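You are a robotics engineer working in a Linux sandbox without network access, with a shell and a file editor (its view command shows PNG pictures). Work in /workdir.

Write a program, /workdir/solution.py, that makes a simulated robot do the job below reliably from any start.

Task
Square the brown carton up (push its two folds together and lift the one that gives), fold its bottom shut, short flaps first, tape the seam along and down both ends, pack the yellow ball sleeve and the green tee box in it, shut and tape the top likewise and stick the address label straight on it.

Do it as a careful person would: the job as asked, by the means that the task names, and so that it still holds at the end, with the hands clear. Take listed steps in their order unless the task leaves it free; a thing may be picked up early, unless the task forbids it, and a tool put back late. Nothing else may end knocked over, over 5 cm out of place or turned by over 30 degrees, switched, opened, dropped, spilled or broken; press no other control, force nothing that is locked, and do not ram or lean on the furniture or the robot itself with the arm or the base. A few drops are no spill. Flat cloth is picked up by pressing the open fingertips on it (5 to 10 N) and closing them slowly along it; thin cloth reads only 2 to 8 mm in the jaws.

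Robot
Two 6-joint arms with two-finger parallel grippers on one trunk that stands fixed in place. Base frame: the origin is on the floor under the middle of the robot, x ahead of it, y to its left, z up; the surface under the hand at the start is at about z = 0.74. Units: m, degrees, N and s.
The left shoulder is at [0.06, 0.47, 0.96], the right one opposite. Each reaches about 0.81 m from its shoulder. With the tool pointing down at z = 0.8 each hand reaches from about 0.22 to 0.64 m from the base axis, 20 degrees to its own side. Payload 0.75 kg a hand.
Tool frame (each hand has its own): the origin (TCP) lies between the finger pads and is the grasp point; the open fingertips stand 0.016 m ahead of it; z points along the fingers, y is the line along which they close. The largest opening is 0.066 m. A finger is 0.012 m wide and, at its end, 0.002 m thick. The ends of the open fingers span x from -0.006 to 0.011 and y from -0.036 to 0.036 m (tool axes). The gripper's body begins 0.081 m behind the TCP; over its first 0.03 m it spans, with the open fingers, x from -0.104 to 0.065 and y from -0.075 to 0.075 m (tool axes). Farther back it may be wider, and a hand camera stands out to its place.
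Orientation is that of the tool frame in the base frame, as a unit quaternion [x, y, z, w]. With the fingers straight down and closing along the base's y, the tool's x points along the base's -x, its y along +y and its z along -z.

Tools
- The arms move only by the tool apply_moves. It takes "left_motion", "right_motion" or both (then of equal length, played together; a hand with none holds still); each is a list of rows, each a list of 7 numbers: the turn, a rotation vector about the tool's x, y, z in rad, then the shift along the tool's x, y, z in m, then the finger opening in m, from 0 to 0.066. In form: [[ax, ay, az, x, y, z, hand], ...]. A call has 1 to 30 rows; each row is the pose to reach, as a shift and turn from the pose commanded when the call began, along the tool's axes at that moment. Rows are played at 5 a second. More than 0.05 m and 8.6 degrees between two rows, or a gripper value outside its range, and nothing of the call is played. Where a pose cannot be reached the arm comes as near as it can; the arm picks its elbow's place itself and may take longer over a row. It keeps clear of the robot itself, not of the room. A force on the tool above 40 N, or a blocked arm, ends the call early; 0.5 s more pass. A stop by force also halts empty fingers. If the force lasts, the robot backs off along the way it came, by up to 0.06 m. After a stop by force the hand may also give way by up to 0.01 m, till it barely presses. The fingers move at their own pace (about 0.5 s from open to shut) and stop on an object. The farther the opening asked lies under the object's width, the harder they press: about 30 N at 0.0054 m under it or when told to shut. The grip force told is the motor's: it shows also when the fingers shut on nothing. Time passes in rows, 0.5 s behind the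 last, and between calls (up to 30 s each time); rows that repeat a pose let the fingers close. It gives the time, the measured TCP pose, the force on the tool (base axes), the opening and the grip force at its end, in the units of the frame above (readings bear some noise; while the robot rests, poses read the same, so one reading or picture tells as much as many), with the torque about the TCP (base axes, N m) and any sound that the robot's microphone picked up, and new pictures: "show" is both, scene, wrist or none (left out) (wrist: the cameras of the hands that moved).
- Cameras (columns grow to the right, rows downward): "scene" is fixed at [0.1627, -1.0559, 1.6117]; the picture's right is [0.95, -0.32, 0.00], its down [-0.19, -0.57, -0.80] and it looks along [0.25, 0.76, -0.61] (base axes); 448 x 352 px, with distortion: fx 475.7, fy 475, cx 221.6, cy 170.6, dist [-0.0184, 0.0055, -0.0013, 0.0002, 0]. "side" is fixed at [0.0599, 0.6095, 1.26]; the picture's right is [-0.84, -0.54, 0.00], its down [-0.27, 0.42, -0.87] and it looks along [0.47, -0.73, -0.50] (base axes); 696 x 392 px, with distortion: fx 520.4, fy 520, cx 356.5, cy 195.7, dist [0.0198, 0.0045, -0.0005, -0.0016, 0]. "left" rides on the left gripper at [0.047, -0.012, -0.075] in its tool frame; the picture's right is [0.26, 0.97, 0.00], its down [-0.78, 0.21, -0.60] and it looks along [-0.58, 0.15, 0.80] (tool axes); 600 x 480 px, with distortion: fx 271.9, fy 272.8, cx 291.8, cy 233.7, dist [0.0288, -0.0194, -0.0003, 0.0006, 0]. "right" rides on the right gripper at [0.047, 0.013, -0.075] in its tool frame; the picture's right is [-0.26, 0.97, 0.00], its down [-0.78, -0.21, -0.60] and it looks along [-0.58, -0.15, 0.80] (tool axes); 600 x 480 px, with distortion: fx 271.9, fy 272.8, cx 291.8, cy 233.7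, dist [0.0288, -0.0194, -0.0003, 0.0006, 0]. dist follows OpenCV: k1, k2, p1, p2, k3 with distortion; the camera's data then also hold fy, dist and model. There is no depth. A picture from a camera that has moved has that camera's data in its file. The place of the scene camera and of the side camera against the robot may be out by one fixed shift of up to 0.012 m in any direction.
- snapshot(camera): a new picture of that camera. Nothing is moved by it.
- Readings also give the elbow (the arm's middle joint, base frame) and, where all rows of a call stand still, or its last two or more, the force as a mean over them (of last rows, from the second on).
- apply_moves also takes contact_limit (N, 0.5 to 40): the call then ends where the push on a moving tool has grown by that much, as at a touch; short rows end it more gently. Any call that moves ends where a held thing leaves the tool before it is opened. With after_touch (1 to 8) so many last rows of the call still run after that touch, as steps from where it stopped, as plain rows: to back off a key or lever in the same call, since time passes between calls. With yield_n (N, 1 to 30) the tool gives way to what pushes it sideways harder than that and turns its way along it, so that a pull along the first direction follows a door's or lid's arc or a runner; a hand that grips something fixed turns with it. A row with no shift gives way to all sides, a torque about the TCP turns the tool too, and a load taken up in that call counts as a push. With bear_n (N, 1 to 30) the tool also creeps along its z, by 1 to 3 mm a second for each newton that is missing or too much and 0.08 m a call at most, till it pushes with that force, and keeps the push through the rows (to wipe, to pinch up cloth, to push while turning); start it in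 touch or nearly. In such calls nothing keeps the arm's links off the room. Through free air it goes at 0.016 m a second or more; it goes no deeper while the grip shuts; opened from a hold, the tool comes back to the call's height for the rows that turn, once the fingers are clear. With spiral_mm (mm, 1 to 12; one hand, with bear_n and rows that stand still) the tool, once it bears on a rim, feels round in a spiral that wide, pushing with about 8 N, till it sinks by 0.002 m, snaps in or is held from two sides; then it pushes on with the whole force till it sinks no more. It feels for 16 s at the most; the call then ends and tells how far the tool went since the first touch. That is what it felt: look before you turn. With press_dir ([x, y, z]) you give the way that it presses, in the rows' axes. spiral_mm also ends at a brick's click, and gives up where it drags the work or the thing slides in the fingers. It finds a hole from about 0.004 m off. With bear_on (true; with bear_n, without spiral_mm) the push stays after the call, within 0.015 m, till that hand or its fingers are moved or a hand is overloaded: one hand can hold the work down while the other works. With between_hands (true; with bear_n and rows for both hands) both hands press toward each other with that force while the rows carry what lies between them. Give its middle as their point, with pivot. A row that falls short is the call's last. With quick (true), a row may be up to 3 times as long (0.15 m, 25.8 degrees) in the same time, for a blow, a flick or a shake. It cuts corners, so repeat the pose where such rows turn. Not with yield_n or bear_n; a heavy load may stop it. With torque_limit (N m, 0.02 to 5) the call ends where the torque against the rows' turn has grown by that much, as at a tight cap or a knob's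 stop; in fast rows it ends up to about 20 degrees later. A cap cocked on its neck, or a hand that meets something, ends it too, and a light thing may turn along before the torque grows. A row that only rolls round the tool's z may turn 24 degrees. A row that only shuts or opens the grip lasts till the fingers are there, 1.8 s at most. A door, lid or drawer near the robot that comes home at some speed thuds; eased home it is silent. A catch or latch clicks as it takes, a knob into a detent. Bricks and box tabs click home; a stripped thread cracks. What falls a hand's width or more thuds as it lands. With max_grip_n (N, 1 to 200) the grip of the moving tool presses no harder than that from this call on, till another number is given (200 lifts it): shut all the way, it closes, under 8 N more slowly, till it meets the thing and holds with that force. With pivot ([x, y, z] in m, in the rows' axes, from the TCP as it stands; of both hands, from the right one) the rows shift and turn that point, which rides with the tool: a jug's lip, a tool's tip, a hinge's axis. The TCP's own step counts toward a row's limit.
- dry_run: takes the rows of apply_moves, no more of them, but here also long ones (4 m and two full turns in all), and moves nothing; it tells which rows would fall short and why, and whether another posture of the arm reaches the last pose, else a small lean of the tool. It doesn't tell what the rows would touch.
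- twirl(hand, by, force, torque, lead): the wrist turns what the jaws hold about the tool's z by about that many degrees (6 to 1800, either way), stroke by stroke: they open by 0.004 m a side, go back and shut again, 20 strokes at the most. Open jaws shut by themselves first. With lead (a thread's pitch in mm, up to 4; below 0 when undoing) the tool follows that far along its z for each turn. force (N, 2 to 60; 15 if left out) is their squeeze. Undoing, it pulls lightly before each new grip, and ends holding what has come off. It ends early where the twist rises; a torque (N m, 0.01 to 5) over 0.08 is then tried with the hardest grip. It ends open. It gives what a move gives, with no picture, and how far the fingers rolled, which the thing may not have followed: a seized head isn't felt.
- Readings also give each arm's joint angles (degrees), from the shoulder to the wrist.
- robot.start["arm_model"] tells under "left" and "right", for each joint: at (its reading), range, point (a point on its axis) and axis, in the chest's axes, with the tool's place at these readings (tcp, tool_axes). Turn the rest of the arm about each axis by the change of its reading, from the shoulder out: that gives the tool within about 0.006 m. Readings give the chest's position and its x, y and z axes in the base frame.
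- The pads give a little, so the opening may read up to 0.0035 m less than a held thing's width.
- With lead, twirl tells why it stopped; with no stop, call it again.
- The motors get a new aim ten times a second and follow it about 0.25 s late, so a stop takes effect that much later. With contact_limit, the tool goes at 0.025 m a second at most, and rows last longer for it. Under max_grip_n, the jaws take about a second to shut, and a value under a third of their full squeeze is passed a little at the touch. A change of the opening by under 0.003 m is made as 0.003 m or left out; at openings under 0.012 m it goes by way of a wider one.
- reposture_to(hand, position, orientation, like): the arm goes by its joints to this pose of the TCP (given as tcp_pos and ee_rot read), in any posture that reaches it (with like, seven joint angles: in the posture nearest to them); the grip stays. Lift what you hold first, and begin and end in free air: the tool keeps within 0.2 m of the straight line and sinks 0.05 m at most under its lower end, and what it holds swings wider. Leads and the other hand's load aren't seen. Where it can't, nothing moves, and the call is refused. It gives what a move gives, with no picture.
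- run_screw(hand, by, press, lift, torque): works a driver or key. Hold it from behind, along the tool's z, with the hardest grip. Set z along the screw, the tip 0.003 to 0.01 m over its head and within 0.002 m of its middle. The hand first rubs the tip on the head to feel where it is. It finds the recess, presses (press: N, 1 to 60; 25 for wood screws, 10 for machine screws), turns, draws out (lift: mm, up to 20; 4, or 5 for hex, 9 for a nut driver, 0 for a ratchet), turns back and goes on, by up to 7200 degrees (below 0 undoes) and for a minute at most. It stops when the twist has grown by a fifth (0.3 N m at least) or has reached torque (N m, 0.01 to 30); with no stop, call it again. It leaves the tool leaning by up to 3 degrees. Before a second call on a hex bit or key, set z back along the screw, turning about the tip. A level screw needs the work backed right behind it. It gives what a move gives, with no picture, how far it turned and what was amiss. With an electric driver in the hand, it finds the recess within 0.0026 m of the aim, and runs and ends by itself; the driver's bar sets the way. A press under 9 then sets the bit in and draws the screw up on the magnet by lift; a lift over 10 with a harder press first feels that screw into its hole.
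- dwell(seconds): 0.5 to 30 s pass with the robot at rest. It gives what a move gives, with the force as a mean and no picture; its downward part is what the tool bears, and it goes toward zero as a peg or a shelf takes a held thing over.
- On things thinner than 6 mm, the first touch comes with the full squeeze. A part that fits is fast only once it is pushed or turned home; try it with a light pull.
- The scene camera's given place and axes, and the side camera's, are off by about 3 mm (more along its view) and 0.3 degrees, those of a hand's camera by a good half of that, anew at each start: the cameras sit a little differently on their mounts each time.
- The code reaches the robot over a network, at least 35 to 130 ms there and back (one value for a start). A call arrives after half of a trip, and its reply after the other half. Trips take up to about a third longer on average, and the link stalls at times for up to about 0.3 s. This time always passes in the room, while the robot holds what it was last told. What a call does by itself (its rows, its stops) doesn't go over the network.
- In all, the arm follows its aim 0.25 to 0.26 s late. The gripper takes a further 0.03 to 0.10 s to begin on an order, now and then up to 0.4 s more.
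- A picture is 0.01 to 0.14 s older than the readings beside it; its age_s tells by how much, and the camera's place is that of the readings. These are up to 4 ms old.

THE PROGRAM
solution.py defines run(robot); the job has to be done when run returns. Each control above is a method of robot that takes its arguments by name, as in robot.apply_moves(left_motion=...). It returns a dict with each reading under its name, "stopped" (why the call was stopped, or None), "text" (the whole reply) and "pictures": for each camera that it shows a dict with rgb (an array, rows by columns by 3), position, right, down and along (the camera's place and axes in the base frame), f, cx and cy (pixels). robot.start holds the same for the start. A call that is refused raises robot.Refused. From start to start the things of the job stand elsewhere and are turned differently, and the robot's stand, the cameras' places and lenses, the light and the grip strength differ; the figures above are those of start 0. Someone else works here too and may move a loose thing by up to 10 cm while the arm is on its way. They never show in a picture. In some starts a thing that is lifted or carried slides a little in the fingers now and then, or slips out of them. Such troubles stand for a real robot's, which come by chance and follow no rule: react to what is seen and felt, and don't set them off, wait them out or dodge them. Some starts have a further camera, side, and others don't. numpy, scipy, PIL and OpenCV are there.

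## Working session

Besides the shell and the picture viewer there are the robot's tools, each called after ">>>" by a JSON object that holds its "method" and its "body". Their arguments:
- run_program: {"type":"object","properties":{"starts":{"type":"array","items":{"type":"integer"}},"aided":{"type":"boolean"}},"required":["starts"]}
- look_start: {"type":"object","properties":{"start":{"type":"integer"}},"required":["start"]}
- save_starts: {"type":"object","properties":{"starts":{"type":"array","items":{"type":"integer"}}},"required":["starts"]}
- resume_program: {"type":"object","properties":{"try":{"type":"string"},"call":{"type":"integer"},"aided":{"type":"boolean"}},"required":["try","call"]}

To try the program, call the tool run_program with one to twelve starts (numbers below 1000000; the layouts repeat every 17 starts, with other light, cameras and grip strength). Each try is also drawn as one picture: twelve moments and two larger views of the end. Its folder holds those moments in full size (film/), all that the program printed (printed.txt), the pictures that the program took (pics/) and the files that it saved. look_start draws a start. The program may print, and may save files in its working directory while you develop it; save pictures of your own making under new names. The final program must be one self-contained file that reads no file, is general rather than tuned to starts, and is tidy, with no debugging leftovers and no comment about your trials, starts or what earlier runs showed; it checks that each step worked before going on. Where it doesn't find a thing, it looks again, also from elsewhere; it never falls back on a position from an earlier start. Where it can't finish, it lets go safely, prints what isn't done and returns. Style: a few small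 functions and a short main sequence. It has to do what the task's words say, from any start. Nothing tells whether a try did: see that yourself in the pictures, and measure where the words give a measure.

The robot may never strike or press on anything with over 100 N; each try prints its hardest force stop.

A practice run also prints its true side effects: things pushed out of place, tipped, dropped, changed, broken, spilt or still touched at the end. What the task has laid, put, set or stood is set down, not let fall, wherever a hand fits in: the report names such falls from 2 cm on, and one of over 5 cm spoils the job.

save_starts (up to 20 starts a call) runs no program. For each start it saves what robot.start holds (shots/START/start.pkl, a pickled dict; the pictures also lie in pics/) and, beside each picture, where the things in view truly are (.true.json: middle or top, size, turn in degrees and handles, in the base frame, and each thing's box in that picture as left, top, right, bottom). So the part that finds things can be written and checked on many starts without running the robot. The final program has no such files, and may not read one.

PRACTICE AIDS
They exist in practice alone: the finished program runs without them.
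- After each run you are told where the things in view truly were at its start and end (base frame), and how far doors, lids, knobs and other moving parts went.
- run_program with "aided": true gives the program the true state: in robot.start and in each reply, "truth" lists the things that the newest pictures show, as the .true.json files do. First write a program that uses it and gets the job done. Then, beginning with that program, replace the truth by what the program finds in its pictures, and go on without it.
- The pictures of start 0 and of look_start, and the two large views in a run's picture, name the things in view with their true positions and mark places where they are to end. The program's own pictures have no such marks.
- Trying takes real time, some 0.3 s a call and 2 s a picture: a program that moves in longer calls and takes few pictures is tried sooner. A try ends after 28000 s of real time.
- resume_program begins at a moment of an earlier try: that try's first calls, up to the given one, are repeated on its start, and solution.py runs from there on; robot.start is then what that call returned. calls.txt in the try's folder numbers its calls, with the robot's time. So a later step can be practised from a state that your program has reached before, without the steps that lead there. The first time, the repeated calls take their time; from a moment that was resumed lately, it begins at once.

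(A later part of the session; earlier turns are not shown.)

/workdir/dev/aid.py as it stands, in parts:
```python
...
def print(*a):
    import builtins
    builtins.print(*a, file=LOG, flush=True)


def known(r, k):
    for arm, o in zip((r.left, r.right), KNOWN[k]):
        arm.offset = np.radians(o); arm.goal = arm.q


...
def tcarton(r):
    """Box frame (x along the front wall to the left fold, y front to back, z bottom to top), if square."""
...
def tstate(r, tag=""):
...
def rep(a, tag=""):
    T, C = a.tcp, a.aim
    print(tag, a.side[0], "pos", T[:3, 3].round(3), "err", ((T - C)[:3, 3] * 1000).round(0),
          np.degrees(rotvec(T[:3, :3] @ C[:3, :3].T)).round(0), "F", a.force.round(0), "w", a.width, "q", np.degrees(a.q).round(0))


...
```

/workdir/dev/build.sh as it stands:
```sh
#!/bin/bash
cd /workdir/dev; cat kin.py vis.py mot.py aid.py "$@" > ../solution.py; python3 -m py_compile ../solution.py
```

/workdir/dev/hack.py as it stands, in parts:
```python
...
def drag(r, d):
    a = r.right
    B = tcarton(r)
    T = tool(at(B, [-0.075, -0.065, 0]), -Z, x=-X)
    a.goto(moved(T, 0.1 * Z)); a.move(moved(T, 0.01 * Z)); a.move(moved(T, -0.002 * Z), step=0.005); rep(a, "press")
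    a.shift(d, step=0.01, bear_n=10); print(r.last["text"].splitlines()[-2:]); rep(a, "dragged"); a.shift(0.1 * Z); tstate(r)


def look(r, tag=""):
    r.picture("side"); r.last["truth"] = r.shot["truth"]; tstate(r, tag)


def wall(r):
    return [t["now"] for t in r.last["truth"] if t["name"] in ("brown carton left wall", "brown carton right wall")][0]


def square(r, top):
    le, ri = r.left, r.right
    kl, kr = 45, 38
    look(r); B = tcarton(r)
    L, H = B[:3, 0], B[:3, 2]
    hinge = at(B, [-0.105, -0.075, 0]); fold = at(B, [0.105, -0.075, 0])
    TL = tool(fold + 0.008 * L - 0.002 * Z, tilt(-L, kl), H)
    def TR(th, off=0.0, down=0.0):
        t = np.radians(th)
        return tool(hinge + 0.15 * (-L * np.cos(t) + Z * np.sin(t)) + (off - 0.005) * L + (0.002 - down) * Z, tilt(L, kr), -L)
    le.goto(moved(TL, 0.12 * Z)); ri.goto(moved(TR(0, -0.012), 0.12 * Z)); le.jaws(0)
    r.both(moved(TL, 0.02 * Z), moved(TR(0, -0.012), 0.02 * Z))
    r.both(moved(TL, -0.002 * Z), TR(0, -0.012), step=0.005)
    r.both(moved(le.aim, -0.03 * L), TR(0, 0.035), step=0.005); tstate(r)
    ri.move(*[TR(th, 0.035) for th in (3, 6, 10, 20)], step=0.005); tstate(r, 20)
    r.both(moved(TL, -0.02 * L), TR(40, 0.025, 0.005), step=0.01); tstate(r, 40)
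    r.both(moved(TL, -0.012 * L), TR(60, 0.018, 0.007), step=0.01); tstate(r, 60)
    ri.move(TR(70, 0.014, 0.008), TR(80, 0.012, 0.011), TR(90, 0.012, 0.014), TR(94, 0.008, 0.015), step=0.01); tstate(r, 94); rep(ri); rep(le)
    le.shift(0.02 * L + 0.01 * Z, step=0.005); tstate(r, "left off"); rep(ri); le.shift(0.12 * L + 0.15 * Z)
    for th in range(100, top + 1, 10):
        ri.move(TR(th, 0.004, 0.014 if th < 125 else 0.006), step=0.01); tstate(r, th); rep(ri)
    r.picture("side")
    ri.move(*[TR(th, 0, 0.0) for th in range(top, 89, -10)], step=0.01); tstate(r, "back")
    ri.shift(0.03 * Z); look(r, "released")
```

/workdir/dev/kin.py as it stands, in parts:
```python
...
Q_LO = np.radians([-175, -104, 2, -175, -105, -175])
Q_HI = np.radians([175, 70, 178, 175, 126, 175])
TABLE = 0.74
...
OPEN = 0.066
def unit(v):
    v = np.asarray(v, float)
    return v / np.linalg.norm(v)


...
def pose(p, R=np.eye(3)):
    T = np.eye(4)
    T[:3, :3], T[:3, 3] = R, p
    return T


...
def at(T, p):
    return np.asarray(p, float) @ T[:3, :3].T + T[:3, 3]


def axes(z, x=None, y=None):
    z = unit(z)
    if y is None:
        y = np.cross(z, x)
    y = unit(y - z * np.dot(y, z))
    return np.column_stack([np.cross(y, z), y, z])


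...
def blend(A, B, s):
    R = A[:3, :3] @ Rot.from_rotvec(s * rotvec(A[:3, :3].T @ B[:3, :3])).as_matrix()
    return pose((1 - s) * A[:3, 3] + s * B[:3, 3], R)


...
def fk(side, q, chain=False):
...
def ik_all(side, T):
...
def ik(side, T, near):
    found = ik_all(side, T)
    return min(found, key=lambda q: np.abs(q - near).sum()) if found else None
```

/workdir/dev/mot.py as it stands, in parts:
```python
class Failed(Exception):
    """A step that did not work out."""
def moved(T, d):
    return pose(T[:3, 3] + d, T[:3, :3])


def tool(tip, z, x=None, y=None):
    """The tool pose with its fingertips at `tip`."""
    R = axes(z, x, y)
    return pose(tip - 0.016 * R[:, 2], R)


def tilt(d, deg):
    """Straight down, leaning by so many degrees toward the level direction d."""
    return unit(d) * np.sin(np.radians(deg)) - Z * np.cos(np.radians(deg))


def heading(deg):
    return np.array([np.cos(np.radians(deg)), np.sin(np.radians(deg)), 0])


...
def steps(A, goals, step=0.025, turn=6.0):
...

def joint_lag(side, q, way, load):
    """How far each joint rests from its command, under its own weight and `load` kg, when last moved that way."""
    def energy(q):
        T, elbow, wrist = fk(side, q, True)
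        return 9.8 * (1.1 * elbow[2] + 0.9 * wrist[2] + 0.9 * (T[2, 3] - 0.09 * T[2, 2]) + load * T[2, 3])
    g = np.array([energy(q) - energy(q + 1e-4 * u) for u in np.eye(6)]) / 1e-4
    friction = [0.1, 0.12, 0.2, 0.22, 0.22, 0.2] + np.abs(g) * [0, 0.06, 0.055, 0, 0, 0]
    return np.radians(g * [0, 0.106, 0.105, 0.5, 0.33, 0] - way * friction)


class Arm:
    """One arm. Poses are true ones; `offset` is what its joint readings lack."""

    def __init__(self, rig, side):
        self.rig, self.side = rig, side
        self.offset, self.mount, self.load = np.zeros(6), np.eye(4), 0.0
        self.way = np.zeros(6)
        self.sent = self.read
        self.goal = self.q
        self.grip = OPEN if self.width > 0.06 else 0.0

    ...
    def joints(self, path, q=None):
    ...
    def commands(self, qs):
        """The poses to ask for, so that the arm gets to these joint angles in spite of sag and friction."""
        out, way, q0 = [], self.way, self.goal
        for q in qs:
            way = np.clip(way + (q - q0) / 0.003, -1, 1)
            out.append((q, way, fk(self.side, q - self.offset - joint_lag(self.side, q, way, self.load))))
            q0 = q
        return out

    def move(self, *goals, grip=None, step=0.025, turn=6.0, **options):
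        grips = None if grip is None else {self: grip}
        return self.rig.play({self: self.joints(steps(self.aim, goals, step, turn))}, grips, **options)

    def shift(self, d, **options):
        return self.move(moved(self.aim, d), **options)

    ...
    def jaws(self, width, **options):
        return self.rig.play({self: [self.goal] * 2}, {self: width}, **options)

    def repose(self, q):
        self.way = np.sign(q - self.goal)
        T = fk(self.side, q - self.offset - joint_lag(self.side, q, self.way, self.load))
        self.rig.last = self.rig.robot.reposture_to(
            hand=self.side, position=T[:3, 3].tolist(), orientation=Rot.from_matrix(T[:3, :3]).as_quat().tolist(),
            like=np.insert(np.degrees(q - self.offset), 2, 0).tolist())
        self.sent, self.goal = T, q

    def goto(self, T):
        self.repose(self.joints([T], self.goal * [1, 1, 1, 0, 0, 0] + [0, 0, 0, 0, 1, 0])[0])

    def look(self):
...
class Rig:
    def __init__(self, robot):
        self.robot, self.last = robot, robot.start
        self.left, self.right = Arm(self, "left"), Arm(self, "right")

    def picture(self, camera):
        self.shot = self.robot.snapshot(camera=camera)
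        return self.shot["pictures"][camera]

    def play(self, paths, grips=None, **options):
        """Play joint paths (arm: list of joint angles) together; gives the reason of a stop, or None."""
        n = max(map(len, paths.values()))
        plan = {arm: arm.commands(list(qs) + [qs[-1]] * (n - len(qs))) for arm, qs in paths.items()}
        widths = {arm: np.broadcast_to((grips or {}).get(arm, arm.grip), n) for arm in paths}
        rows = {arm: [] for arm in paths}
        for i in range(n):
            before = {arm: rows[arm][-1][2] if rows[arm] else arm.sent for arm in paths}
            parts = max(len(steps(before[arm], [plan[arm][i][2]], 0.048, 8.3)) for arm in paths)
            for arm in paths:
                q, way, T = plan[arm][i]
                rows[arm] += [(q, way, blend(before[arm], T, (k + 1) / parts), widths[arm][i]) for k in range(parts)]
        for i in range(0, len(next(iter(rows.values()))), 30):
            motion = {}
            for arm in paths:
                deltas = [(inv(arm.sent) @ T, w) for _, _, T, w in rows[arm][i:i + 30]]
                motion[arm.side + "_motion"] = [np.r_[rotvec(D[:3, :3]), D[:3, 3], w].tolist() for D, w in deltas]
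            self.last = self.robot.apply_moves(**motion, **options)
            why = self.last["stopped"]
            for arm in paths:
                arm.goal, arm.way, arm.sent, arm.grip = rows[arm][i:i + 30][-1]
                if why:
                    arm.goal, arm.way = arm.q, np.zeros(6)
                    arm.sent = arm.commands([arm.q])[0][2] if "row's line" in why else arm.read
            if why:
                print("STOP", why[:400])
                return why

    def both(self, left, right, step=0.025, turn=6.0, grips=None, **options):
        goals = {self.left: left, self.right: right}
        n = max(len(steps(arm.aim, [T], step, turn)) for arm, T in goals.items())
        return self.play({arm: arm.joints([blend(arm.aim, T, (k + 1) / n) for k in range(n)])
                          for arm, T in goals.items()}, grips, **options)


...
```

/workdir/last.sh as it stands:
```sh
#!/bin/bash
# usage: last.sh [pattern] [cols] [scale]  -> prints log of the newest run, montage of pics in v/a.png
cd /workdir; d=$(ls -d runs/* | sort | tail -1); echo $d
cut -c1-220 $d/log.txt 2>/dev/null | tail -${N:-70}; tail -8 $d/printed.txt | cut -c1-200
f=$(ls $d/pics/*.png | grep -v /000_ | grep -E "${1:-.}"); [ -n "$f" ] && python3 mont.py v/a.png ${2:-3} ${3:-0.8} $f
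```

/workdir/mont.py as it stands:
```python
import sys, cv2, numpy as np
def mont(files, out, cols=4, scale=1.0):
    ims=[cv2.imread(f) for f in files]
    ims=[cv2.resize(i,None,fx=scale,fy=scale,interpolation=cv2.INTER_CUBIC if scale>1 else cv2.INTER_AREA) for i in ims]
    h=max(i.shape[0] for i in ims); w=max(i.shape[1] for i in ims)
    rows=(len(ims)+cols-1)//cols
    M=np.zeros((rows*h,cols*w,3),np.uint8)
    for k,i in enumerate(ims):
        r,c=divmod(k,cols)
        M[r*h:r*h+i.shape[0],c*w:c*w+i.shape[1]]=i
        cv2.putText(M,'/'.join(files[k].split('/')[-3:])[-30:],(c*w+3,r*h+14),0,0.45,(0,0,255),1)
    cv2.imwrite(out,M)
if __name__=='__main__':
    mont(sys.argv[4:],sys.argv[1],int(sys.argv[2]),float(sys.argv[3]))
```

```bash
cd /workdir/dev
python3 - <<'EOF'
s=open('mot.py').read()
a=s.index("def joint_lag"); b=s.index("class Arm")
s=s[:a]+'''def joint_lag(side, q, way, load, push):
    """How far each joint rests from its command: last moved that `way`, carrying `load` kg, pushing with that force."""
    def work(q):
        T, elbow, wrist = fk(side, q, True)
        weight = 9.8 * (1.1 * elbow[2] + 0.9 * wrist[2] + 0.9 * (T[2, 3] - 0.09 * T[2, 2]))
        return np.array([weight, T[:3, 3] @ (push + 9.8 * load * Z)])
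    own, outer = np.array([work(q) - work(q + 1e-4 * u) for u in np.eye(6)]).T / 1e-4
    friction = [0.1, 0.12, 0.2, 0.22, 0.22, 0.2] + np.abs(own) * [0, 0.06, 0.055, 0, 0, 0]
    return np.radians(own * [0, 0.106, 0.105, 0.5, 0.33, 0] + outer * [0.72, 0.17, 0.17, 0.55, 0.4, 0.5] - way * friction)


'''+s[b:]
s=s.replace("self.way = np.zeros(6)\n","self.way, self.push, self.pushed = np.zeros(6), np.zeros(3), np.zeros(3)\n")
s=s.replace('''        for q in qs:
            way = np.clip(way + (q - q0) / 0.003, -1, 1)
            out.append((q, way, fk(self.side, q - self.offset - joint_lag(self.side, q, way, self.load))))
''','''        for k, q in enumerate(qs):
            way = np.clip(way + (q - q0) / 0.003, -1, 1)
            push = self.pushed + (self.push - self.pushed) * (k + 1) / len(qs)
            out.append((q, way, fk(self.side, q - self.offset - joint_lag(self.side, q, way, self.load, push))))
''')
s=s.replace("joint_lag(self.side, q, self.way, self.load))","joint_lag(self.side, q, self.way, self.load, self.push))")
s=s.replace("        self.sent, self.goal = T, q\n","        self.sent, self.goal, self.pushed = T, q, self.push\n")
s=s.replace("                arm.goal, arm.way, arm.sent, arm.grip = rows[arm][i:i + 30][-1]\n","                arm.goal, arm.way, arm.sent, arm.grip = rows[arm][i:i + 30][-1]\n                arm.pushed = arm.push\n")
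s=s.replace("                    arm.goal, arm.way = arm.q, np.zeros(6)\n","                    arm.goal, arm.way, arm.push, arm.pushed = arm.q, np.zeros(6), np.zeros(3), np.zeros(3)\n")
s=s.replace('print("STOP", why[:400])','print("STOP", why[:100])')
open('mot.py','w').write(s)
s=open('hack.py').read()
a=s.index("def square(")
s=s[:a]+'''def stop_left(r, B):
    L, H = B[:3, 0], B[:3, 2]
    return tool(at(B, [0.105, -0.075, 0]) + 0.001 * L - 0.003 * Z, tilt(-L, 45), H)


def fold_at(B, th):
    t = np.radians(th)
    return at(B, [-0.105 - 0.15 * np.cos(t), -0.075 + 0.15 * np.sin(t), 0])


def open_up(r):
    le, ri = r.left, r.right
    look(r); B = tcarton(r)
    L = B[:3, 0]
    TL = stop_left(r, B)
    TR = lambda th: tool(fold_at(B, th) - 0.005 * L + 0.001 * Z, tilt(L, 38), -L)
    le.goto(moved(TL, 0.12 * Z)); ri.goto(moved(TR(0), 0.12 * Z)); le.jaws(0)
    r.both(moved(TL, 0.02 * Z + 0.012 * L), moved(TR(0), 0.02 * Z - 0.012 * L))
    r.both(moved(TL, 0.012 * L), moved(TR(0), -0.012 * L), step=0.005)
    r.both(TL, TR(0), step=0.005)
    le.push, ri.push = -22 * L, 22 * L
    r.play({le: [le.goal] * 5, ri: [ri.goal] * 5}); tstate(r); rep(le); rep(ri)
    ri.move(*[TR(th) for th in (3, 6, 10, 20)], step=0.005); tstate(r, 20); rep(ri)
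    for th, f in ((40, 12), (60, 10), (75, 10), (88, 10)):
        d = unit(at(B, [0.105, -0.075, 0]) - fold_at(B, th) - 0.05 * Z)
        le.push, ri.push = -f * L * (d @ L), f * d
        r.both(TL, TR(th), step=0.01); tstate(r, th)
    rep(le); rep(ri)
    le.push = ri.push = np.zeros(3)
    r.play({le: [le.goal], ri: ri.joints(steps(ri.aim, [TR(th) for th in range(80, 19, -10)], 0.015))}); tstate(r, "back")
    ri.shift(-0.03 * L + 0.03 * Z); le.shift(0.02 * L + 0.03 * Z); look(r, "rest")


def bend(r, top):
    le, ri = r.left, r.right
    B = tcarton(r); th0 = wall(r)
    L, H = B[:3, 0], B[:3, 2]
    TL = stop_left(r, B)
    W = 0.05
    def TR(th):
        k = min(45, 90 - th / 2)
        t, kk = np.radians(max(th, 45)), np.radians(k)
        a = W * (np.cos(kk) + np.sin(kk) / np.tan(t)) - 0.003
        up = np.cos(kk) * L + np.sin(kk) * Z
        return tool(fold_at(B, th) + a * L + 0.003 * Z - W / 2 * up, tilt(L, k), H)
    le.goto(moved(TL, 0.03 * Z + 0.02 * L)); ri.goto(moved(TR(th0), 0.08 * Z - 0.06 * L)); ri.jaws(W)
    r.both(moved(TL, 0.01 * L), moved(TR(th0), 0.003 * Z - 0.02 * L), step=0.01); r.picture("side")
    le.push = -3 * L; le.move(TL, step=0.005)
    ri.push = 3 * L
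    for th in range(int(th0) + 5, 90, 15):
        ri.move(moved(TR(th), 0.002 * Z), step=0.01); tstate(r, th); rep(ri)
    ri.move(TR(90)); ri.push = 2 * L - 10 * Z; ri.move(TR(92), step=0.002); tstate(r, 92); rep(ri); r.picture("side")
    le.push = np.zeros(3); le.shift(0.02 * L + 0.01 * Z, step=0.005); le.shift(0.12 * L + 0.15 * Z); tstate(r, "left off")
    for th in list(range(100, top, 10)) + [top]:
        ri.push = 2 * L - (10 if th < 105 else 6 if th < 115 else 3) * Z
        ri.move(TR(th), step=0.01); tstate(r, th); rep(ri)
    r.picture("side")
    ri.push = np.zeros(3)
    ri.move(*[TR(th) for th in range(top, 84, -5)], step=0.01); tstate(r, "back")
    ri.shift(0.05 * Z - 0.03 * L); look(r, "released")
'''
open('hack.py','w').write(s)
EOF
cat > e3.py <<'EOF'

def run(robot):
    r = Rig(robot); known(r, 13)
    look(r); drag(r, np.array([-0.035, -0.02, 0]))
    open_up(r)
    bend(r, 148)
EOF
./build.sh hack.py e3.py
```

```text
(no output)
```

>>> {"method": "resume_program", "body": {"try": "runs/017_start13", "call": 23, "aided": true}}

```text
start 13: the program ran to its end; ended at 105 s after 48 calls; force stops 0; side effects: none; picture: runs/021_start13/film.png
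truly, at the start (base frame, m): brown carton middle [0.48, -0.225, 0.742], turned -90.0 degrees; yellow ball sleeve middle [0.494, 0.112, 0.763], turned -171.0 degrees; brown carton inside top [0.435, -0.225, 0.818], turned -90.0 degrees; green tee box middle [0.455, -0.009, 0.755], turned 73.0 degrees; address label middle [0.601, 0.03, 0.815], turned -90.0 degrees; brown carton back bottom flap middle [0.391, -0.375, 0.751], turned to 0.0 degrees (shut 90.0, open 0.0); brown carton front bottom flap middle [0.391, -0.225, 0.742], turned to 0.0 degrees (shut 90.0, open 0.0); brown carton left bottom flap middle [0.395, -0.195, 0.748], turned to 0.0 degrees (shut 90.0, open 0.0); brown carton right bottom flap middle [0.395, -0.405, 0.744], turned to -0.0 degrees (shut 90.0, open 0.0); brown carton back wall middle [0.48, -0.375, 0.751], turned to 178.0 degrees (shut 90.0, open 0.0); brown carton left wall middle [0.48, -0.195, 0.748], turned to 2.0 degrees (shut 90.0, open 0.0); brown carton right wall middle [0.48, -0.405, 0.744], turned to 2.0 degrees (shut 90.0, open 0.0); brown carton back top flap middle [0.569, -0.375, 0.751], turned to 0.0 degrees (shut 90.0, open 0.0); brown carton left top flap middle [0.565, -0.195, 0.748], turned to 0.0 degrees (shut 90.0, open 0.0); brown carton front top flap middle [0.569, -0.225, 0.742], turned to 0.0 degrees (shut 90.0, open 0.0); brown carton right top flap middle [0.565, -0.405, 0.744], turned to -0.0 degrees (shut 90.0, open 0.0)
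truly, at the end (base frame, m): brown carton middle [0.418, -0.014, 0.742], turned -101.0 degrees; yellow ball sleeve middle [0.479, 0.276, 0.763], turned -172.0 degrees; brown carton inside top [0.374, -0.006, 0.818], turned -101.0 degrees; green tee box middle [0.35, 0.292, 0.755], turned 73.0 degrees; address label middle [0.601, 0.03, 0.815], turned -90.0 degrees; brown carton left wall middle [0.426, 0.029, 0.788], turned to 34.5 degrees (shut 90.0, open 0.0); brown carton left bottom flap middle [0.343, 0.045, 0.788], turned to 0.0 degrees (shut 90.0, open 0.0); brown carton left top flap middle [0.51, 0.013, 0.788], turned to 0.0 degrees (shut 90.0, open 0.0); brown carton front bottom flap middle [0.331, 0.003, 0.742], turned to 0.4 degrees (shut 90.0, open 0.0); brown carton front top flap middle [0.505, -0.031, 0.742], turned to 1.0 degrees (shut 90.0, open 0.0); brown carton back wall middle [0.395, -0.135, 0.831], turned to 145.5 degrees (shut 90.0, open 0.0); brown carton back bottom flap middle [0.308, -0.119, 0.831], turned to 0.0 degrees (shut 90.0, open 0.0); label feeder middle [0.636, 0.03, 0.777], turned -90.0 degrees; brown carton back top flap middle [0.482, -0.152, 0.831], turned to 0.0 degrees (shut 90.0, open 0.0); brown carton right wall middle [0.386, -0.179, 0.785], turned to 34.5 degrees (shut 90.0, open 0.0); brown carton right top flap middle [0.47, -0.195, 0.785], turned to 0.4 degrees (shut 90.0, open 0.0)
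truly, parts that move: brown carton back bottom flap turns from 90 (shut) to 0 (open) degrees: 0 at the start, 0 to 0 on the way, 0 at the end; brown carton front bottom flap turns from 90 (shut) to 0 (open) degrees: 0 at the start, 0 to 0.4 on the way, 0.4 at the end; brown carton left bottom flap turns from 90 (shut) to 0 (open) degrees: 0 at the start, 0 to 0 on the way, 0 at the end; brown carton right bottom flap turns from 90 (shut) to 0 (open) degrees: -0 at the start, -0 to -0 on the way, 0 at the end; brown carton back wall turns from 90 (shut) to 0 (open) degrees: 178 at the start, 86.5 to 178 on the way, 145.5 at the end; brown carton left wall turns from 90 (shut) to 0 (open) degrees: 2 at the start, 2 to 93.5 on the way, 34.5 at the end; brown carton right wall turns from 90 (shut) to 0 (open) degrees: 2 at the start, 2 to 93.5 on the way, 34.5 at the end; brown carton back top flap turns from 90 (shut) to 0 (open) degrees: 0 at the start, 0 to 0 on the way, 0 at the end
```

```bash
cd /workdir; N=46 ./last.sh side 3 0.8; tail -2 $(ls -d runs/* | tail -1)/calls.txt
```

```text
runs/021_start13
 t=37 walls  2.0  2.0 | bot LRFB    0    0    0    0 | top    0    0    0    0 [0.437, -0.098, 0.742] -97.0 0
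press r pos [ 0.428 -0.173  0.769] err [ 1. -0.  2.] [ 0.  0. -0.] F [ 0. -0.  6.] w 0.0661 q [39. 39. 89.  0. 52. 39.]
['chest position: [0.0, 0.0001, 0.96]', 'chest axes: [[1.0, 0.0, 0.0001], [0.0, 1.0, -0.0001], [-0.0001, 0.0001, 1.0]]']
dragged r pos [ 0.406 -0.186  0.77 ] err [14.  7.  3.] [ 2. -3.  0.] F [ 8.  6. 11.] w 0.0653 q [39. 34. 99. -0. 44. 39.]
 t=43 walls  2.0  2.0 | bot LRFB    0    0    0    0 | top    0    0    0    0 [0.41, -0.113, 0.742] -97.0 0
 t=43 walls  2.0  2.0 | bot LRFB    0    0    0    0 | top    0    0    0    0 [0.41, -0.113, 0.742] -97.0 0
 t=56 walls  2.0  2.0 | bot LRFB    0    0    0    0 | top    0    0    0    0 [0.403, -0.117, 0.743] -99.0 0
 l pos [ 0.419 -0.003  0.753] err [-5. -6.  2.] [ 0. -1. -1.] F [-2. 21.  4.] w 0.0 q [  41.   53.   78. -115.  -40.  -16.]
 r pos [ 0.379 -0.38   0.759] err [2. 1. 2.] [ 0.  0. -0.] F [ -4. -20.   9.] w 0.0661 q [  -6.   29.  130.   66.   43. -147.]
20 t=60 walls 21.8 21.8 | bot LRFB    0    0    0    0 | top    0    0    0    0 [0.402, -0.117, 0.742] -100.0 0
 r pos [ 0.379 -0.37   0.81 ] err [0. 2. 3.] [ 0.  0. -0.] F [  0. -17.   1.] w 0.0661 q [  -4.   19.  131.   59.   47. -135.]
40 t=61 walls 41.0 41.0 | bot LRFB    0    0    0    0 | top    0    0    0    0 [0.402, -0.118, 0.742] -100.0 0
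60 t=63 walls 62.1 62.1 | bot LRFB    0    0    0    0 | top    0    0    0    0 [0.4, -0.119, 0.742] -100.0 0
75 t=65 walls 79.8 79.8 | bot LRFB    0    0    0    0 | top    0    0    0    0 [0.396, -0.122, 0.743] -100.0 1
88 t=66 walls 93.5 93.5 | bot LRFB    0    0    0    0 | top    0    1    0    0 [0.394, -0.123, 0.743] -100.0 1
 l pos [ 0.412 -0.007  0.751] err [-12. -10.  -0.] [ 0. -0. -2.] F [-3.  5. -0.] w 0.0 q [  42.   54.   77. -115.  -41.  -15.]
 r pos [ 0.394 -0.234  0.906] err [-2.  4. -0.] [ 0. -0.  1.] F [-2. -3.  3.] w 0.0661 q [ 20.   8. 120.  51.  46. -99.]
back t=69 walls 30.6 30.6 | bot LRFB    0    0    0    0 | top    0    0    1    0 [0.4, -0.115, 0.742] -100.0 0
rest t=71 walls 30.6 30.6 | bot LRFB    0    0    0    0 | top    0    0    1    0 [0.4, -0.115, 0.742] -100.0 0
35 t=82 walls 35.7 35.7 | bot LRFB    0    0    0    0 | top    0    0    1    0 [0.4, -0.117, 0.742] -100.0 0
 r pos [ 0.368 -0.3    0.829] err [0. 1. 1.] [ 0.  0. -0.] F [-1. -3. -0.] w 0.0506 q [  6.  16. 135.  76.  45. 132.]
50 t=84 walls 43.7 43.7 | bot LRFB    0    0    0    0 | top    0    0    1    0 [0.403, -0.115, 0.747] -100.0 3
 r pos [ 0.373 -0.283  0.856] err [ 1. -2. -1.] [ 0. -0. -1.] F [ 0. -3. -3.] w 0.0518 q [  9.  12. 133.  72.  44. 141.]
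65 t=85 walls 49.1 49.1 | bot LRFB    0    0    0    0 | top    0    0    1    0 [0.407, -0.112, 0.752] -100.0 6
 r pos [ 0.379 -0.267  0.878] err [ 4. -6.  1.] [-0.  0. -1.] F [-1. -6. -0.] w 0.0527 q [ 12.   9. 130.  69.  44. 150.]
80 t=86 walls 56.4 56.4 | bot LRFB    0    0    0    0 | top    0    0    1    0 [0.414, -0.106, 0.755] -100.0 7
 r pos [ 0.389 -0.247  0.892] err [  9. -13.   3.] [-0. -1. -2.] F [ -2. -12.   4.] w 0.0554 q [ 16.   8. 128.  68.  42. 155.]
92 t=89 walls 80.5 80.5 | bot LRFB    0    0    0    0 | top    0    0    1    0 [0.413, -0.105, 0.742] -101.0 0
 r pos [ 0.389 -0.219  0.887] err [ 6. -9. -3.] [-0.  0. -2.] F [-4. -8.  8.] w 0.0553 q [ 21.  10. 125.  67.  39. 160.]
STOP stopped in row 3 (right hand): the held thing left the tool; the commanded pose is now the measured 
left off t=93 walls 52.6 52.6 | bot LRFB    0    0    0    0 | top    0    0    1    0 [0.413, -0.043, 0.747] -100.0 3
100 t=94 walls 52.3 52.3 | bot LRFB    0    0    0    0 | top    0    0    1    0 [0.416, -0.024, 0.746] -100.0 3
 r pos [ 0.384 -0.194  0.885] err [-2. -2. -5.] [-1.  1.  0.] F [-3. -2.  0.] w 0.0491 q [ 26.  11. 121.  58.  38. 172.]
110 t=95 walls 52.2 52.2 | bot LRFB    0    0    0    0 | top    0    0    1    0 [0.416, -0.018, 0.745] -101.0 2
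 r pos [ 0.381 -0.188  0.883] err [-10. -19.  -3.] [3. 1. 1.] F [-4. -4. -0.] w 0.0495 q [ 27.  12. 120.  56.  39. 174.]
120 t=95 walls 52.2 52.2 | bot LRFB    0    0    0    0 | top    0    0    1    0 [0.416, -0.017, 0.745] -101.0 2
 r pos [ 0.38  -0.188  0.882] err [-14. -40.   5.] [8. 0. 2.] F [-4. -4.  2.] w 0.0495 q [ 27.  13. 120.  55.  39. 174.]
130 t=96 walls 53.0 53.0 | bot LRFB    0    0    0    0 | top    0    0    1    0 [0.416, -0.017, 0.744] -101.0 1
 r pos [ 0.381 -0.187  0.879] err [-17. -60.  15.] [13. -0.  2.] F [-3. -6.  1.] w 0.0497 q [ 27.  13. 119.  56.  39. 174.]
140 t=97 walls 53.2 53.2 | bot LRFB    0    0    0    0 | top    0    0    1    0 [0.417, -0.017, 0.743] -101.0 1
 r pos [ 0.381 -0.186  0.877] err [-20. -76.  28.] [18. -1.  2.] F [-3. -4.  2.] w 0.0497 q [ 28.  13. 119.  56.  38. 174.]
148 t=98 walls 53.5 53.5 | bot LRFB    0    0    0    0 | top    0    0    1    0 [0.417, -0.017, 0.743] -101.0 1
 r pos [ 0.382 -0.185  0.875] err [-21. -87.  41.] [22. -2.  2.] F [-3. -5.  0.] w 0.0497 q [ 28.  14. 119.  56.  37. 174.]
back t=103 walls 34.5 34.5 | bot LRFB    0    0    0    0 | top    0    0    1    0 [0.418, -0.014, 0.742] -101.0 0
released t=104 walls 34.5 34.5 | bot LRFB    0    -    0    0 | top    0    0    1    0 [0.418, -0.014, 0.742] -101.0 0
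70 104.5 s apply_moves
71 104.5 s snapshot
```

```bash
cd /workdir/dev; python3 - <<'EOF'
s=open('hack.py').read()
a=s.index("    le.push = ri.push = np.zeros(3)\n    r.play({le: [le.goal], ri")
s=s[:a]+'''    B = tcarton(r); L, H = B[:3, 0], B[:3, 2]
    le.push, ri.push = np.zeros(3), 2 * L - 11 * Z
    r.play({le: [le.goal] * 3, ri: [ri.goal] * 3}); tstate(r, "held"); rep(ri)
    le.shift(0.02 * L + 0.01 * Z, step=0.005)
    top = tool(fold_at(B, wall(r)) + 0.16 * L + 0.003 * Z, tilt(-L, 35), L)
    le.shift(0.03 * L + 0.1 * Z); le.goto(moved(top, 0.06 * Z + 0.03 * L)); le.jaws(OPEN); le.move(moved(top, 0.012 * Z))
    le.push = -10 * Z; le.move(moved(top, 0.003 * Z), step=0.003); tstate(r, "left on top"); rep(le)
    ri.push = np.zeros(3); ri.shift(0.015 * Z, step=0.005); tstate(r, "right off")


def bend(r, top, hold, first=False):
    le, ri = r.left, r.right
    B = tcarton(r); th0 = wall(r)
    L, H = B[:3, 0], B[:3, 2]
    TR = lambda th: tool(fold_at(B, th) + 0.04 * L + 0.005 * Z, tilt(L, 20), -L)
    ri.move(moved(TR(th0), 0.012 * Z))
    ri.push = -10 * Z; ri.move(TR(th0), step=0.003); tstate(r, "right on top"); rep(ri)
    if first:
        le.push = np.zeros(3); le.shift(0.02 * Z, step=0.005); le.shift(0.15 * L + 0.06 * Z); tstate(r, "left off")
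    for th in list(range(int(th0) + 10, top, 10)) + [top]:
        ri.push = 1 * L - (10 if th < 105 else 6 if th < 115 else 3) * Z
        ri.move(TR(th), step=0.01); tstate(r, th)
    rep(ri); r.picture("side")
    if hold: robot_wait(r, hold)
    ri.push = np.zeros(3)
    ri.move(*[TR(th) for th in range(top, 79, -5)], step=0.01); tstate(r, "back")
    ri.shift(0.03 * Z); look(r, "released")


def robot_wait(r, s):
    r.last = r.robot.dwell(seconds=s)
'''
s=s.replace("(88, 10)):","(88, 6)):")
open('hack.py','w').write(s)
EOF
cat > e3.py <<'EOF'

def run(robot):
    r = Rig(robot); known(r, 13)
    open_up(r)
    bend(r, 135, 0, True)
    bend(r, 135, 5)
    bend(r, 135, 25)
    robot_wait(r, 20); look(r, "20 s")
    bend(r, 145, 5)
EOF
./build.sh hack.py e3.py; sed -n 24,34p ../runs/021_start13/calls.txt
```

```text
24 36.7 s snapshot
25 37.5 s reposture_to
26 38.9 s apply_moves
27 40.0 s apply_moves
28 41.6 s apply_moves
29 42.9 s apply_moves
30 43.0 s snapshot
31 46.2 s reposture_to
32 49.0 s reposture_to
33 50.4 s apply_moves
34 52.0 s apply_moves
```

>>> {"method": "resume_program", "body": {"try": "runs/021_start13", "call": 29, "aided": true}}

```text
start 13: the program ran to its end; ended at 202 s after 76 calls; force stops 0; side effects: none; picture: runs/022_start13/film.png
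truly, at the start (base frame, m): brown carton middle [0.48, -0.225, 0.742], turned -90.0 degrees; yellow ball sleeve middle [0.494, 0.112, 0.763], turned -171.0 degrees; brown carton inside top [0.435, -0.225, 0.818], turned -90.0 degrees; green tee box middle [0.455, -0.009, 0.755], turned 73.0 degrees; address label middle [0.601, 0.03, 0.815], turned -90.0 degrees; brown carton back bottom flap middle [0.391, -0.375, 0.751], turned to 0.0 degrees (shut 90.0, open 0.0); brown carton front bottom flap middle [0.391, -0.225, 0.742], turned to 0.0 degrees (shut 90.0, open 0.0); brown carton left bottom flap middle [0.395, -0.195, 0.748], turned to 0.0 degrees (shut 90.0, open 0.0); brown carton right bottom flap middle [0.395, -0.405, 0.744], turned to -0.0 degrees (shut 90.0, open 0.0); brown carton back wall middle [0.48, -0.375, 0.751], turned to 178.0 degrees (shut 90.0, open 0.0); brown carton left wall middle [0.48, -0.195, 0.748], turned to 2.0 degrees (shut 90.0, open 0.0); brown carton right wall middle [0.48, -0.405, 0.744], turned to 2.0 degrees (shut 90.0, open 0.0); brown carton back top flap middle [0.569, -0.375, 0.751], turned to 0.0 degrees (shut 90.0, open 0.0); brown carton left top flap middle [0.565, -0.195, 0.748], turned to 0.0 degrees (shut 90.0, open 0.0); brown carton front top flap middle [0.569, -0.225, 0.742], turned to 0.0 degrees (shut 90.0, open 0.0); brown carton right top flap middle [0.565, -0.405, 0.744], turned to -0.0 degrees (shut 90.0, open 0.0)
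truly, at the end (base frame, m): brown carton middle [0.409, -0.122, 0.742], turned -93.0 degrees; yellow ball sleeve middle [0.479, 0.276, 0.763], turned -172.0 degrees; brown carton inside top [0.364, -0.12, 0.818], turned -93.0 degrees; green tee box middle [0.35, 0.292, 0.755], turned 73.0 degrees; address label middle [0.601, 0.03, 0.815], turned -90.0 degrees; brown carton back wall middle [0.408, -0.147, 0.893], turned to 99.8 degrees (shut 90.0, open 0.0); brown carton right wall middle [0.403, -0.241, 0.817], turned to 80.2 degrees (shut 90.0, open 0.0); brown carton back bottom flap middle [0.319, -0.143, 0.893], turned to 0.0 degrees (shut 90.0, open 0.0); brown carton back top flap middle [0.496, -0.151, 0.893], turned to 0.0 degrees (shut 90.0, open 0.0); brown carton right bottom flap middle [0.319, -0.237, 0.817], turned to 0.0 degrees (shut 90.0, open 0.0); brown carton right top flap middle [0.488, -0.245, 0.817], turned to 0.0 degrees (shut 90.0, open 0.0); brown carton left wall middle [0.413, -0.028, 0.818], turned to 80.2 degrees (shut 90.0, open 0.0); brown carton left top flap middle [0.498, -0.032, 0.818], turned to 1.3 degrees (shut 90.0, open 0.0); brown carton front bottom flap middle [0.32, -0.118, 0.742], turned to 0.4 degrees (shut 90.0, open 0.0); brown carton front top flap middle [0.498, -0.126, 0.742], turned to 0.2 degrees (shut 90.0, open 0.0); brown carton left bottom flap middle [0.328, -0.024, 0.818], turned to 0.0 degrees (shut 90.0, open 0.0)
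truly, parts that move: brown carton back bottom flap turns from 90 (shut) to 0 (open) degrees: 0 at the start, 0 to 0 on the way, 0 at the end; brown carton front bottom flap turns from 90 (shut) to 0 (open) degrees: 0 at the start, 0 to 0.4 on the way, 0.4 at the end; brown carton left bottom flap turns from 90 (shut) to 0 (open) degrees: 0 at the start, 0 to 0 on the way, 0 at the end; brown carton right bottom flap turns from 90 (shut) to 0 (open) degrees: -0 at the start, -0 to -0 on the way, 0 at the end; brown carton back wall turns from 90 (shut) to 0 (open) degrees: 178 at the start, 45 to 178 on the way, 99.8 at the end; brown carton left wall turns from 90 (shut) to 0 (open) degrees: 2 at the start, 2 to 135 on the way, 80.2 at the end; brown carton right wall turns from 90 (shut) to 0 (open) degrees: 2 at the start, 2 to 135 on the way, 80.2 at the end; brown carton back top flap turns from 90 (shut) to 0 (open) degrees: 0 at the start, 0 to 0 on the way, 0 at the end
```

```bash
cd /workdir; N=60 ./last.sh side 3 0.8 | cut -c1-130; tail -2 $(ls -d runs/* | tail -1)/calls.txt
```

```text
runs/022_start13
 r pos [ 0.381 -0.385  0.759] err [ 3. -4.  2.] [ 0. -0. -1.] F [ -5. -22.  11.] w 0.0661 q [  -7.   29.  130.   66.   43. -147.]
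20 t=59 walls 21.4 21.4 | bot LRFB    0    0    0    0 | top    0    0    0    0 [0.412, -0.121, 0.742] -97.0 0
 r pos [ 0.379 -0.374  0.81 ] err [ 1. -2.  2.] [ 0.  0. -0.] F [ -1. -19.   2.] w 0.0661 q [  -5.   19.  131.   58.   46. -135.]
40 t=61 walls 41.1 41.1 | bot LRFB    0    0    0    0 | top    0    0    0    0 [0.412, -0.121, 0.742] -97.0 0
60 t=63 walls 63.4 63.4 | bot LRFB    0    0    0    0 | top    0    0    0    0 [0.413, -0.122, 0.742] -97.0 0
75 t=64 walls 79.8 79.8 | bot LRFB    0    0    0    0 | top    0    0    0    0 [0.411, -0.124, 0.742] -98.0 0
88 t=66 walls 92.1 92.1 | bot LRFB    0    0    0    0 | top    0    0    0    0 [0.411, -0.124, 0.742] -97.0 0
 l pos [ 0.419 -0.005  0.754] err [-5. -8.  3.] [-0. -0. -1.] F [-0.  1.  1.] w 0.0 q [  42.   54.   77. -115.  -40.  -15.]
 r pos [ 0.394 -0.234  0.907] err [-1.  3.  1.] [ 0. -0.  1.] F [-4. -3.  4.] w 0.0659 q [ 19.   8. 120.  51.  46. -99.]
held t=67 walls 92.4 92.4 | bot LRFB    0    0    0    0 | top    0    0    0    0 [0.411, -0.124, 0.742] -97.0 0
 r pos [ 0.394 -0.234  0.907] err [-1.  4.  0.] [ 0. -1.  1.] F [-5. -2.  9.] w 0.0655 q [ 20.   8. 119.  51.  46. -99.]
left on top t=77 walls 92.1 92.1 | bot LRFB    0    0    0    0 | top    0    0    0    0 [0.411, -0.124, 0.742] -97.0 0
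 l pos [ 0.42  -0.055  0.912] err [-1. -1.  0.] [-0.  0. -0.] F [ 2. -0. 16.] w 0.0661 q [ 48.  47.  52.  31.  60. -61.]
right off t=79 walls 91.5 91.5 | bot LRFB    0    0    0    0 | top    0    0    0    0 [0.411, -0.124, 0.742] -97.0 0
right on top t=82 walls 91.9 91.9 | bot LRFB    0    0    0    0 | top    0    0    0    0 [0.412, -0.124, 0.742] -97.0 0
 r pos [ 0.401 -0.19   0.915] err [-1.  0.  2.] [0. 0. 0.] F [-4. -3. 16.] w 0.0652 q [ 32.  13. 104.  20.  52. -61.]
left off t=85 walls 92.5 92.5 | bot LRFB    0    0    0    0 | top    0    0    0    0 [0.412, -0.124, 0.742] -97.0 0
101 t=86 walls 102.3 102.3 | bot LRFB    0    0    0    0 | top    0    0    0    0 [0.412, -0.124, 0.742] -97.0 0
111 t=87 walls 112.3 112.3 | bot LRFB    0    0    0    0 | top    0    0    0    0 [0.412, -0.124, 0.742] -97.0 0
121 t=88 walls 122.4 122.4 | bot LRFB    0    0    0    0 | top    0    0    0    0 [0.412, -0.124, 0.742] -97.0 0
131 t=90 walls 132.3 132.3 | bot LRFB    0    0    0    0 | top    2    0    0    0 [0.411, -0.124, 0.742] -97.0 0
135 t=91 walls 135.0 135.0 | bot LRFB    0    0    0    0 | top    1    0    0    0 [0.413, -0.124, 0.742] -96.0 0
 r pos [ 0.415 -0.089  0.871] err [-1.  1.  2.] [ 0. -0.  0.] F [-5. -5.  5.] w 0.0657 q [ 42.  29.  87.  17.  49. -50.]
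back t=96 walls 81.4 81.4 | bot LRFB    0    0    0    0 | top    1    0    0    0 [0.411, -0.126, 0.742] -96.0 0
released t=97 walls 80.8 80.8 | bot LRFB    0    0    0    0 | top    1    0    0    0 [0.411, -0.126, 0.742] -96.0 0
right on top t=99 walls 81.6 81.6 | bot LRFB    0    0    0    0 | top    1    0    0    0 [0.411, -0.126, 0.742] -96.0 0
 r pos [ 0.4   -0.218  0.914] err [-2.  1.  3.] [0. 0. 0.] F [-5. -2. 18.] w 0.0657 q [ 29.  11. 107.  21.  52. -68.]
90 t=100 walls 91.9 91.9 | bot LRFB    0    0    0    0 | top    1    0    0    0 [0.411, -0.126, 0.742] -96.0 0
100 t=101 walls 102.0 102.0 | bot LRFB    0    0    0    0 | top    1    0    0    0 [0.411, -0.126, 0.742] -96.0 0
110 t=102 walls 111.5 111.5 | bot LRFB    0    0    0    0 | top    1    0    0    0 [0.411, -0.126, 0.742] -96.0 0
120 t=104 walls 121.6 121.6 | bot LRFB    0    0    0    0 | top    1    0    0    0 [0.411, -0.126, 0.742] -96.0 0
130 t=105 walls 131.3 131.3 | bot LRFB    0    0    0    0 | top    1    0    0    0 [0.411, -0.126, 0.742] -96.0 0
135 t=106 walls 135.0 135.0 | bot LRFB    0    0    0    0 | top    1    0    0    0 [0.413, -0.124, 0.742] -96.0 0
 r pos [ 0.415 -0.089  0.871] err [-0.  1.  2.] [ 0.  0. -0.] F [-5. -5.  4.] w 0.0657 q [ 42.  29.  87.  18.  50. -52.]
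back t=116 walls 82.3 82.3 | bot LRFB    0    0    0    0 | top    1    0    0    0 [0.412, -0.126, 0.742] -96.0 0
released t=117 walls 81.6 81.6 | bot LRFB    0    0    0    0 | top    1    0    0    0 [0.412, -0.126, 0.742] -96.0 0
right on top t=120 walls 82.7 82.7 | bot LRFB    0    0    0    0 | top    1    0    0    0 [0.412, -0.126, 0.742] -96.0 0
 r pos [ 0.401 -0.217  0.914] err [-1.  2.  3.] [ 0. -0. -0.] F [-2. -2. 17.] w 0.0659 q [ 29.  11. 107.  21.  52. -67.]
91 t=121 walls 93.0 93.0 | bot LRFB    0    0    0    0 | top    1    0    0    0 [0.412, -0.126, 0.742] -96.0 0
101 t=122 walls 102.9 102.9 | bot LRFB    0    0    0    0 | top    1    0    0    0 [0.412, -0.126, 0.742] -96.0 0
111 t=123 walls 112.8 112.8 | bot LRFB    0    0    0    0 | top    1    0    0    0 [0.412, -0.126, 0.742] -96.0 0
121 t=124 walls 122.7 122.6 | bot LRFB    0    0    0    0 | top    1    0    0    0 [0.412, -0.126, 0.742] -96.0 0
131 t=126 walls 132.2 132.2 | bot LRFB    0    0    0    0 | top    1    0    0    0 [0.412, -0.126, 0.742] -96.0 0
135 t=127 walls 135.0 135.0 | bot LRFB    0    0    0    0 | top    1    0    0    0 [0.414, -0.124, 0.742] -96.0 0
 r pos [ 0.417 -0.089  0.871] err [2. 2. 2.] [ 0. -0. -0.] F [-1. -1.  2.] w 0.0661 q [ 42.  29.  87.  17.  49. -52.]
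back t=157 walls 81.6 81.6 | bot LRFB    0    0    0    0 | top    1    0    0    0 [0.41, -0.127, 0.742] -95.0 0
released t=158 walls 81.1 81.1 | bot LRFB    0    0    0    0 | top    1    0    0    0 [0.41, -0.127, 0.742] -95.0 0
20 s t=179 walls 81.1 81.1 | bot LRFB    0    0    0    0 | top    1    0    0    0 [0.41, -0.127, 0.742] -95.0 0
right on top t=181 walls 82.2 82.2 | bot LRFB    0    0    0    0 | top    1    0    0    0 [0.41, -0.127, 0.742] -95.0 0
 r pos [ 0.401 -0.22   0.914] err [-0.  0.  3.] [ 0. -0. -0.] F [-2. -1. 16.] w 0.0657 q [ 28.  11. 107.  21.  52. -68.]
91 t=182 walls 92.8 92.8 | bot LRFB    0    0    0    0 | top    1    0    0    0 [0.41, -0.127, 0.742] -95.0 0
101 t=183 walls 103.3 103.3 | bot LRFB    0    0    0    0 | top    1    0    0    0 [0.41, -0.127, 0.742] -95.0 0
111 t=185 walls 113.1 113.1 | bot LRFB    0    0    0    0 | top    1    0    0    0 [0.41, -0.127, 0.742] -95.0 0
121 t=186 walls 122.4 122.4 | bot LRFB    0    0    0    0 | top    1    0    0    0 [0.41, -0.127, 0.742] -95.0 0
131 t=187 walls 132.6 132.6 | bot LRFB    0    0    0    0 | top    1    0    0    0 [0.41, -0.127, 0.742] -95.0 0
141 t=188 walls 135.0 135.0 | bot LRFB    0    0    0    0 | top    1    0    0    0 [0.416, -0.112, 0.742] -95.0 0
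145 t=189 walls 135.0 135.0 | bot LRFB    0    0    0    0 | top    1    0    0    0 [0.421, -0.102, 0.742] -94.0 0
 r pos [ 0.423 -0.072  0.871] err [ 8.  3. 22.] [ 2. -1. -1.] F [-4. -7. 19.] w 0.0661 q [ 43.  31.  84.  18.  48. -51.]
back t=201 walls 80.3 80.3 | bot LRFB    0    0    0    0 | top    1    0    0    0 [0.409, -0.122, 0.742] -93.0 0
released t=202 walls 80.2 80.2 | bot LRFB    0    0    0    0 | top    1    0    0    0 [0.409, -0.122, 0.742] -93.0 0
104 201.5 s apply_moves
105 201.6 s snapshot
```

```bash
cd /workdir/dev
python3 - <<'EOF'
s=open('mot.py').read()
s=s.replace('''    def goto(self, T):
        self.repose(self.joints([T], self.goal * [1, 1, 1, 0, 0, 0] + [0, 0, 0, 0, 1, 0])[0])
''','''    def goto(self, *path):
        """Go to the first pose, in a posture from which the others can be followed."""
        cost, q = posture(self.side, path)
        if q is None:
            raise Failed(f"the {self.side} hand cannot reach {path[0][:3, 3].round(3)}")
        self.repose(q)
''')
s=s.replace('''class Arm:''','''def posture(side, path):
    """The joint angles to begin a path with, and how awkward the path is for the arm."""
    best = np.inf, None
    for first in ik_all(side, path[0]):
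        qs = [first]
        for T in steps(path[0], path[1:], 0.04, 10):
            qs.append(ik(side, T, qs[-1]))
            if qs[-1] is None or np.abs(qs[-1] - qs[-2]).max() > 0.8:
                break
        else:
            qs = np.array(qs)
            room = np.minimum(qs - Q_LO, Q_HI - qs).min(0) - [0, 0, 0.2, 0, 0, 0]
            cost = (np.maximum(0.35 - np.r_[room, np.abs(qs[:, 4]).min()], 0) ** 2).sum() * 20 + 0.03 * np.abs(qs[:, [3, 5]]).max(0).sum()
            if room.min() > 0.1 and cost < best[0]:
                best = cost, first
    return best


class Arm:''')
s=s.replace('''    def both(self, left, right, step=0.025, turn=6.0, grips=None, **options):
        goals = {self.left: left, self.right: right}
        n = max(len(steps(arm.aim, [T], step, turn)) for arm, T in goals.items())
        return self.play({arm: arm.joints([blend(arm.aim, T, (k + 1) / n) for k in range(n)])
                          for arm, T in goals.items()}, grips, **options)
''','''    def both(self, *pairs, step=0.025, turn=6.0, grips=None, **options):
        """Move the hands together through pairs of poses (left, right)."""
        paths = [self.left.aim], [self.right.aim]
        for pair in pairs:
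            n = max(len(steps(path[-1], [T], step, turn)) for path, T in zip(paths, pair))
            for path, T in zip(paths, pair):
                path += [blend(path[-1], T, (k + 1) / n) for k in range(n)]
        return self.play({arm: arm.joints(path[1:]) for arm, path in zip(self.arms, paths)}, grips, **options)
''')
s=s.replace('self.left, self.right = Arm(self, "left"), Arm(self, "right")','self.arms = self.left, self.right = Arm(self, "left"), Arm(self, "right")')
open('mot.py','w').write(s)
import re
s=open('hack.py').read()
out=[]
for l in s.split('\n'):
    m=re.search(r'r\.both\((.*?)(, step=[0-9.]+)?\)(;|$)',l)
    if m: l=l[:m.start()]+'r.both(('+m.group(1)+')'+(m.group(2) or '')+')'+m.group(3)+l[m.end():]
    out.append(l)
s='\n'.join(out)
s+='''

def flip(r, B, goal, th=90.0):
    """Take the carton at B by its end walls and set it down at goal."""
    le, ri = r.arms
    u = unit(B[2, :3] + goal[2, :3])
    flip_x = 1.0 if B[1, 0] > 0 else -1.0
    g = np.radians(30)
    G = [tool(s * 0.1110 * X, -s * X * np.cos(g) - u * np.sin(g), -u) for s in (flip_x, -flip_x)]
    hold = lambda T, out=0.0: [T @ moved(Gk, s * out * X) for Gk, s in zip(G, (flip_x, -flip_x))]
    sh = moved(B, -0.075 / np.tan(np.radians(th)) * B[:3, 0])
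    high = [pose(np.r_[T[:2, 3], 0.93], T[:3, :3]) for T in (sh, goal)]
    path = [moved(sh, 0.08 * Z), sh] + high + [goal]
    for k, arm in enumerate(r.arms):
        arm.goto(hold(path[0], 0.04)[k], *[hold(T)[k] for T in steps(path[0], path[1:], 0.1, 15)]); arm.jaws(OPEN)
    r.both(hold(sh, 0.04)); r.both(hold(sh, 0.003), step=0.01)
    d = flip_x * B[:3, 0]
    le.push, ri.push = -9 * d, 9 * d
    r.both(hold(sh, 0.001), hold(sh, 0.0), hold(sh, 0.0)); rep(le); rep(ri); tstate(r, "gripped")
    r.both(hold(high[0]), step=0.015)
    r.both(*[hold(T) for T in steps(high[0], [high[1]], 0.02, 5)]); tstate(r, "turned"); rep(le); rep(ri); r.picture("side")
    r.both(hold(moved(goal, 0.002 * Z)), step=0.01); tstate(r, "down")
    le.push = ri.push = np.zeros(3)
    r.both(hold(moved(goal, 0.002 * Z), 0.03), step=0.005); r.both(hold(moved(goal, 0.15 * Z), 0.06)); look(r, "let go")


def stand(x, y, up=-1, flaps=True, yaw=90):
    return pose([x, y, TABLE + (0.1257 if flaps else 0.0535)], axes(up * Z, x=heading(yaw)))
'''
open('hack.py','w').write(s)
EOF
grep -n "r.both" hack.py | head -8; cat > e3.py <<'EOF'

def run(robot):
    r = Rig(robot); known(r, 13)
    le, ri = r.arms
    look(r); ri.repose(ri.goal); ri.shift(0.08 * Z - 0.1 * Y); look(r)
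    flip(r, tcarton(r), stand(0.45, -0.07), wall(r))
EOF
./build.sh hack.py e3.py; tail -3 ../runs/022_start13/calls.txt
```

```text
53:    r.both((moved(TL, 0.02 * Z + 0.012 * L), moved(TR(0), 0.02 * Z - 0.012 * L)))
54:    r.both((moved(TL, 0.012 * L), moved(TR(0), -0.012 * L)), step=0.005)
55:    r.both((TL, TR(0)), step=0.005)
62:        r.both((TL, TR(th)), step=0.01); tstate(r, th)
110:    r.both(hold(sh, 0.04)); r.both(hold(sh, 0.003), step=0.01)
113:    r.both(hold(sh, 0.001), hold(sh, 0.0), hold(sh, 0.0)); rep(le); rep(ri); tstate(r, "gripped")
114:    r.both(hold(high[0]), step=0.015)
115:    r.both(*[hold(T) for T in steps(high[0], [high[1]], 0.02, 5)]); tstate(r, "turned"); rep(le); rep(ri); r.picture("side")
103 200.6 s apply_moves
104 201.5 s apply_moves
105 201.6 s snapshot
```

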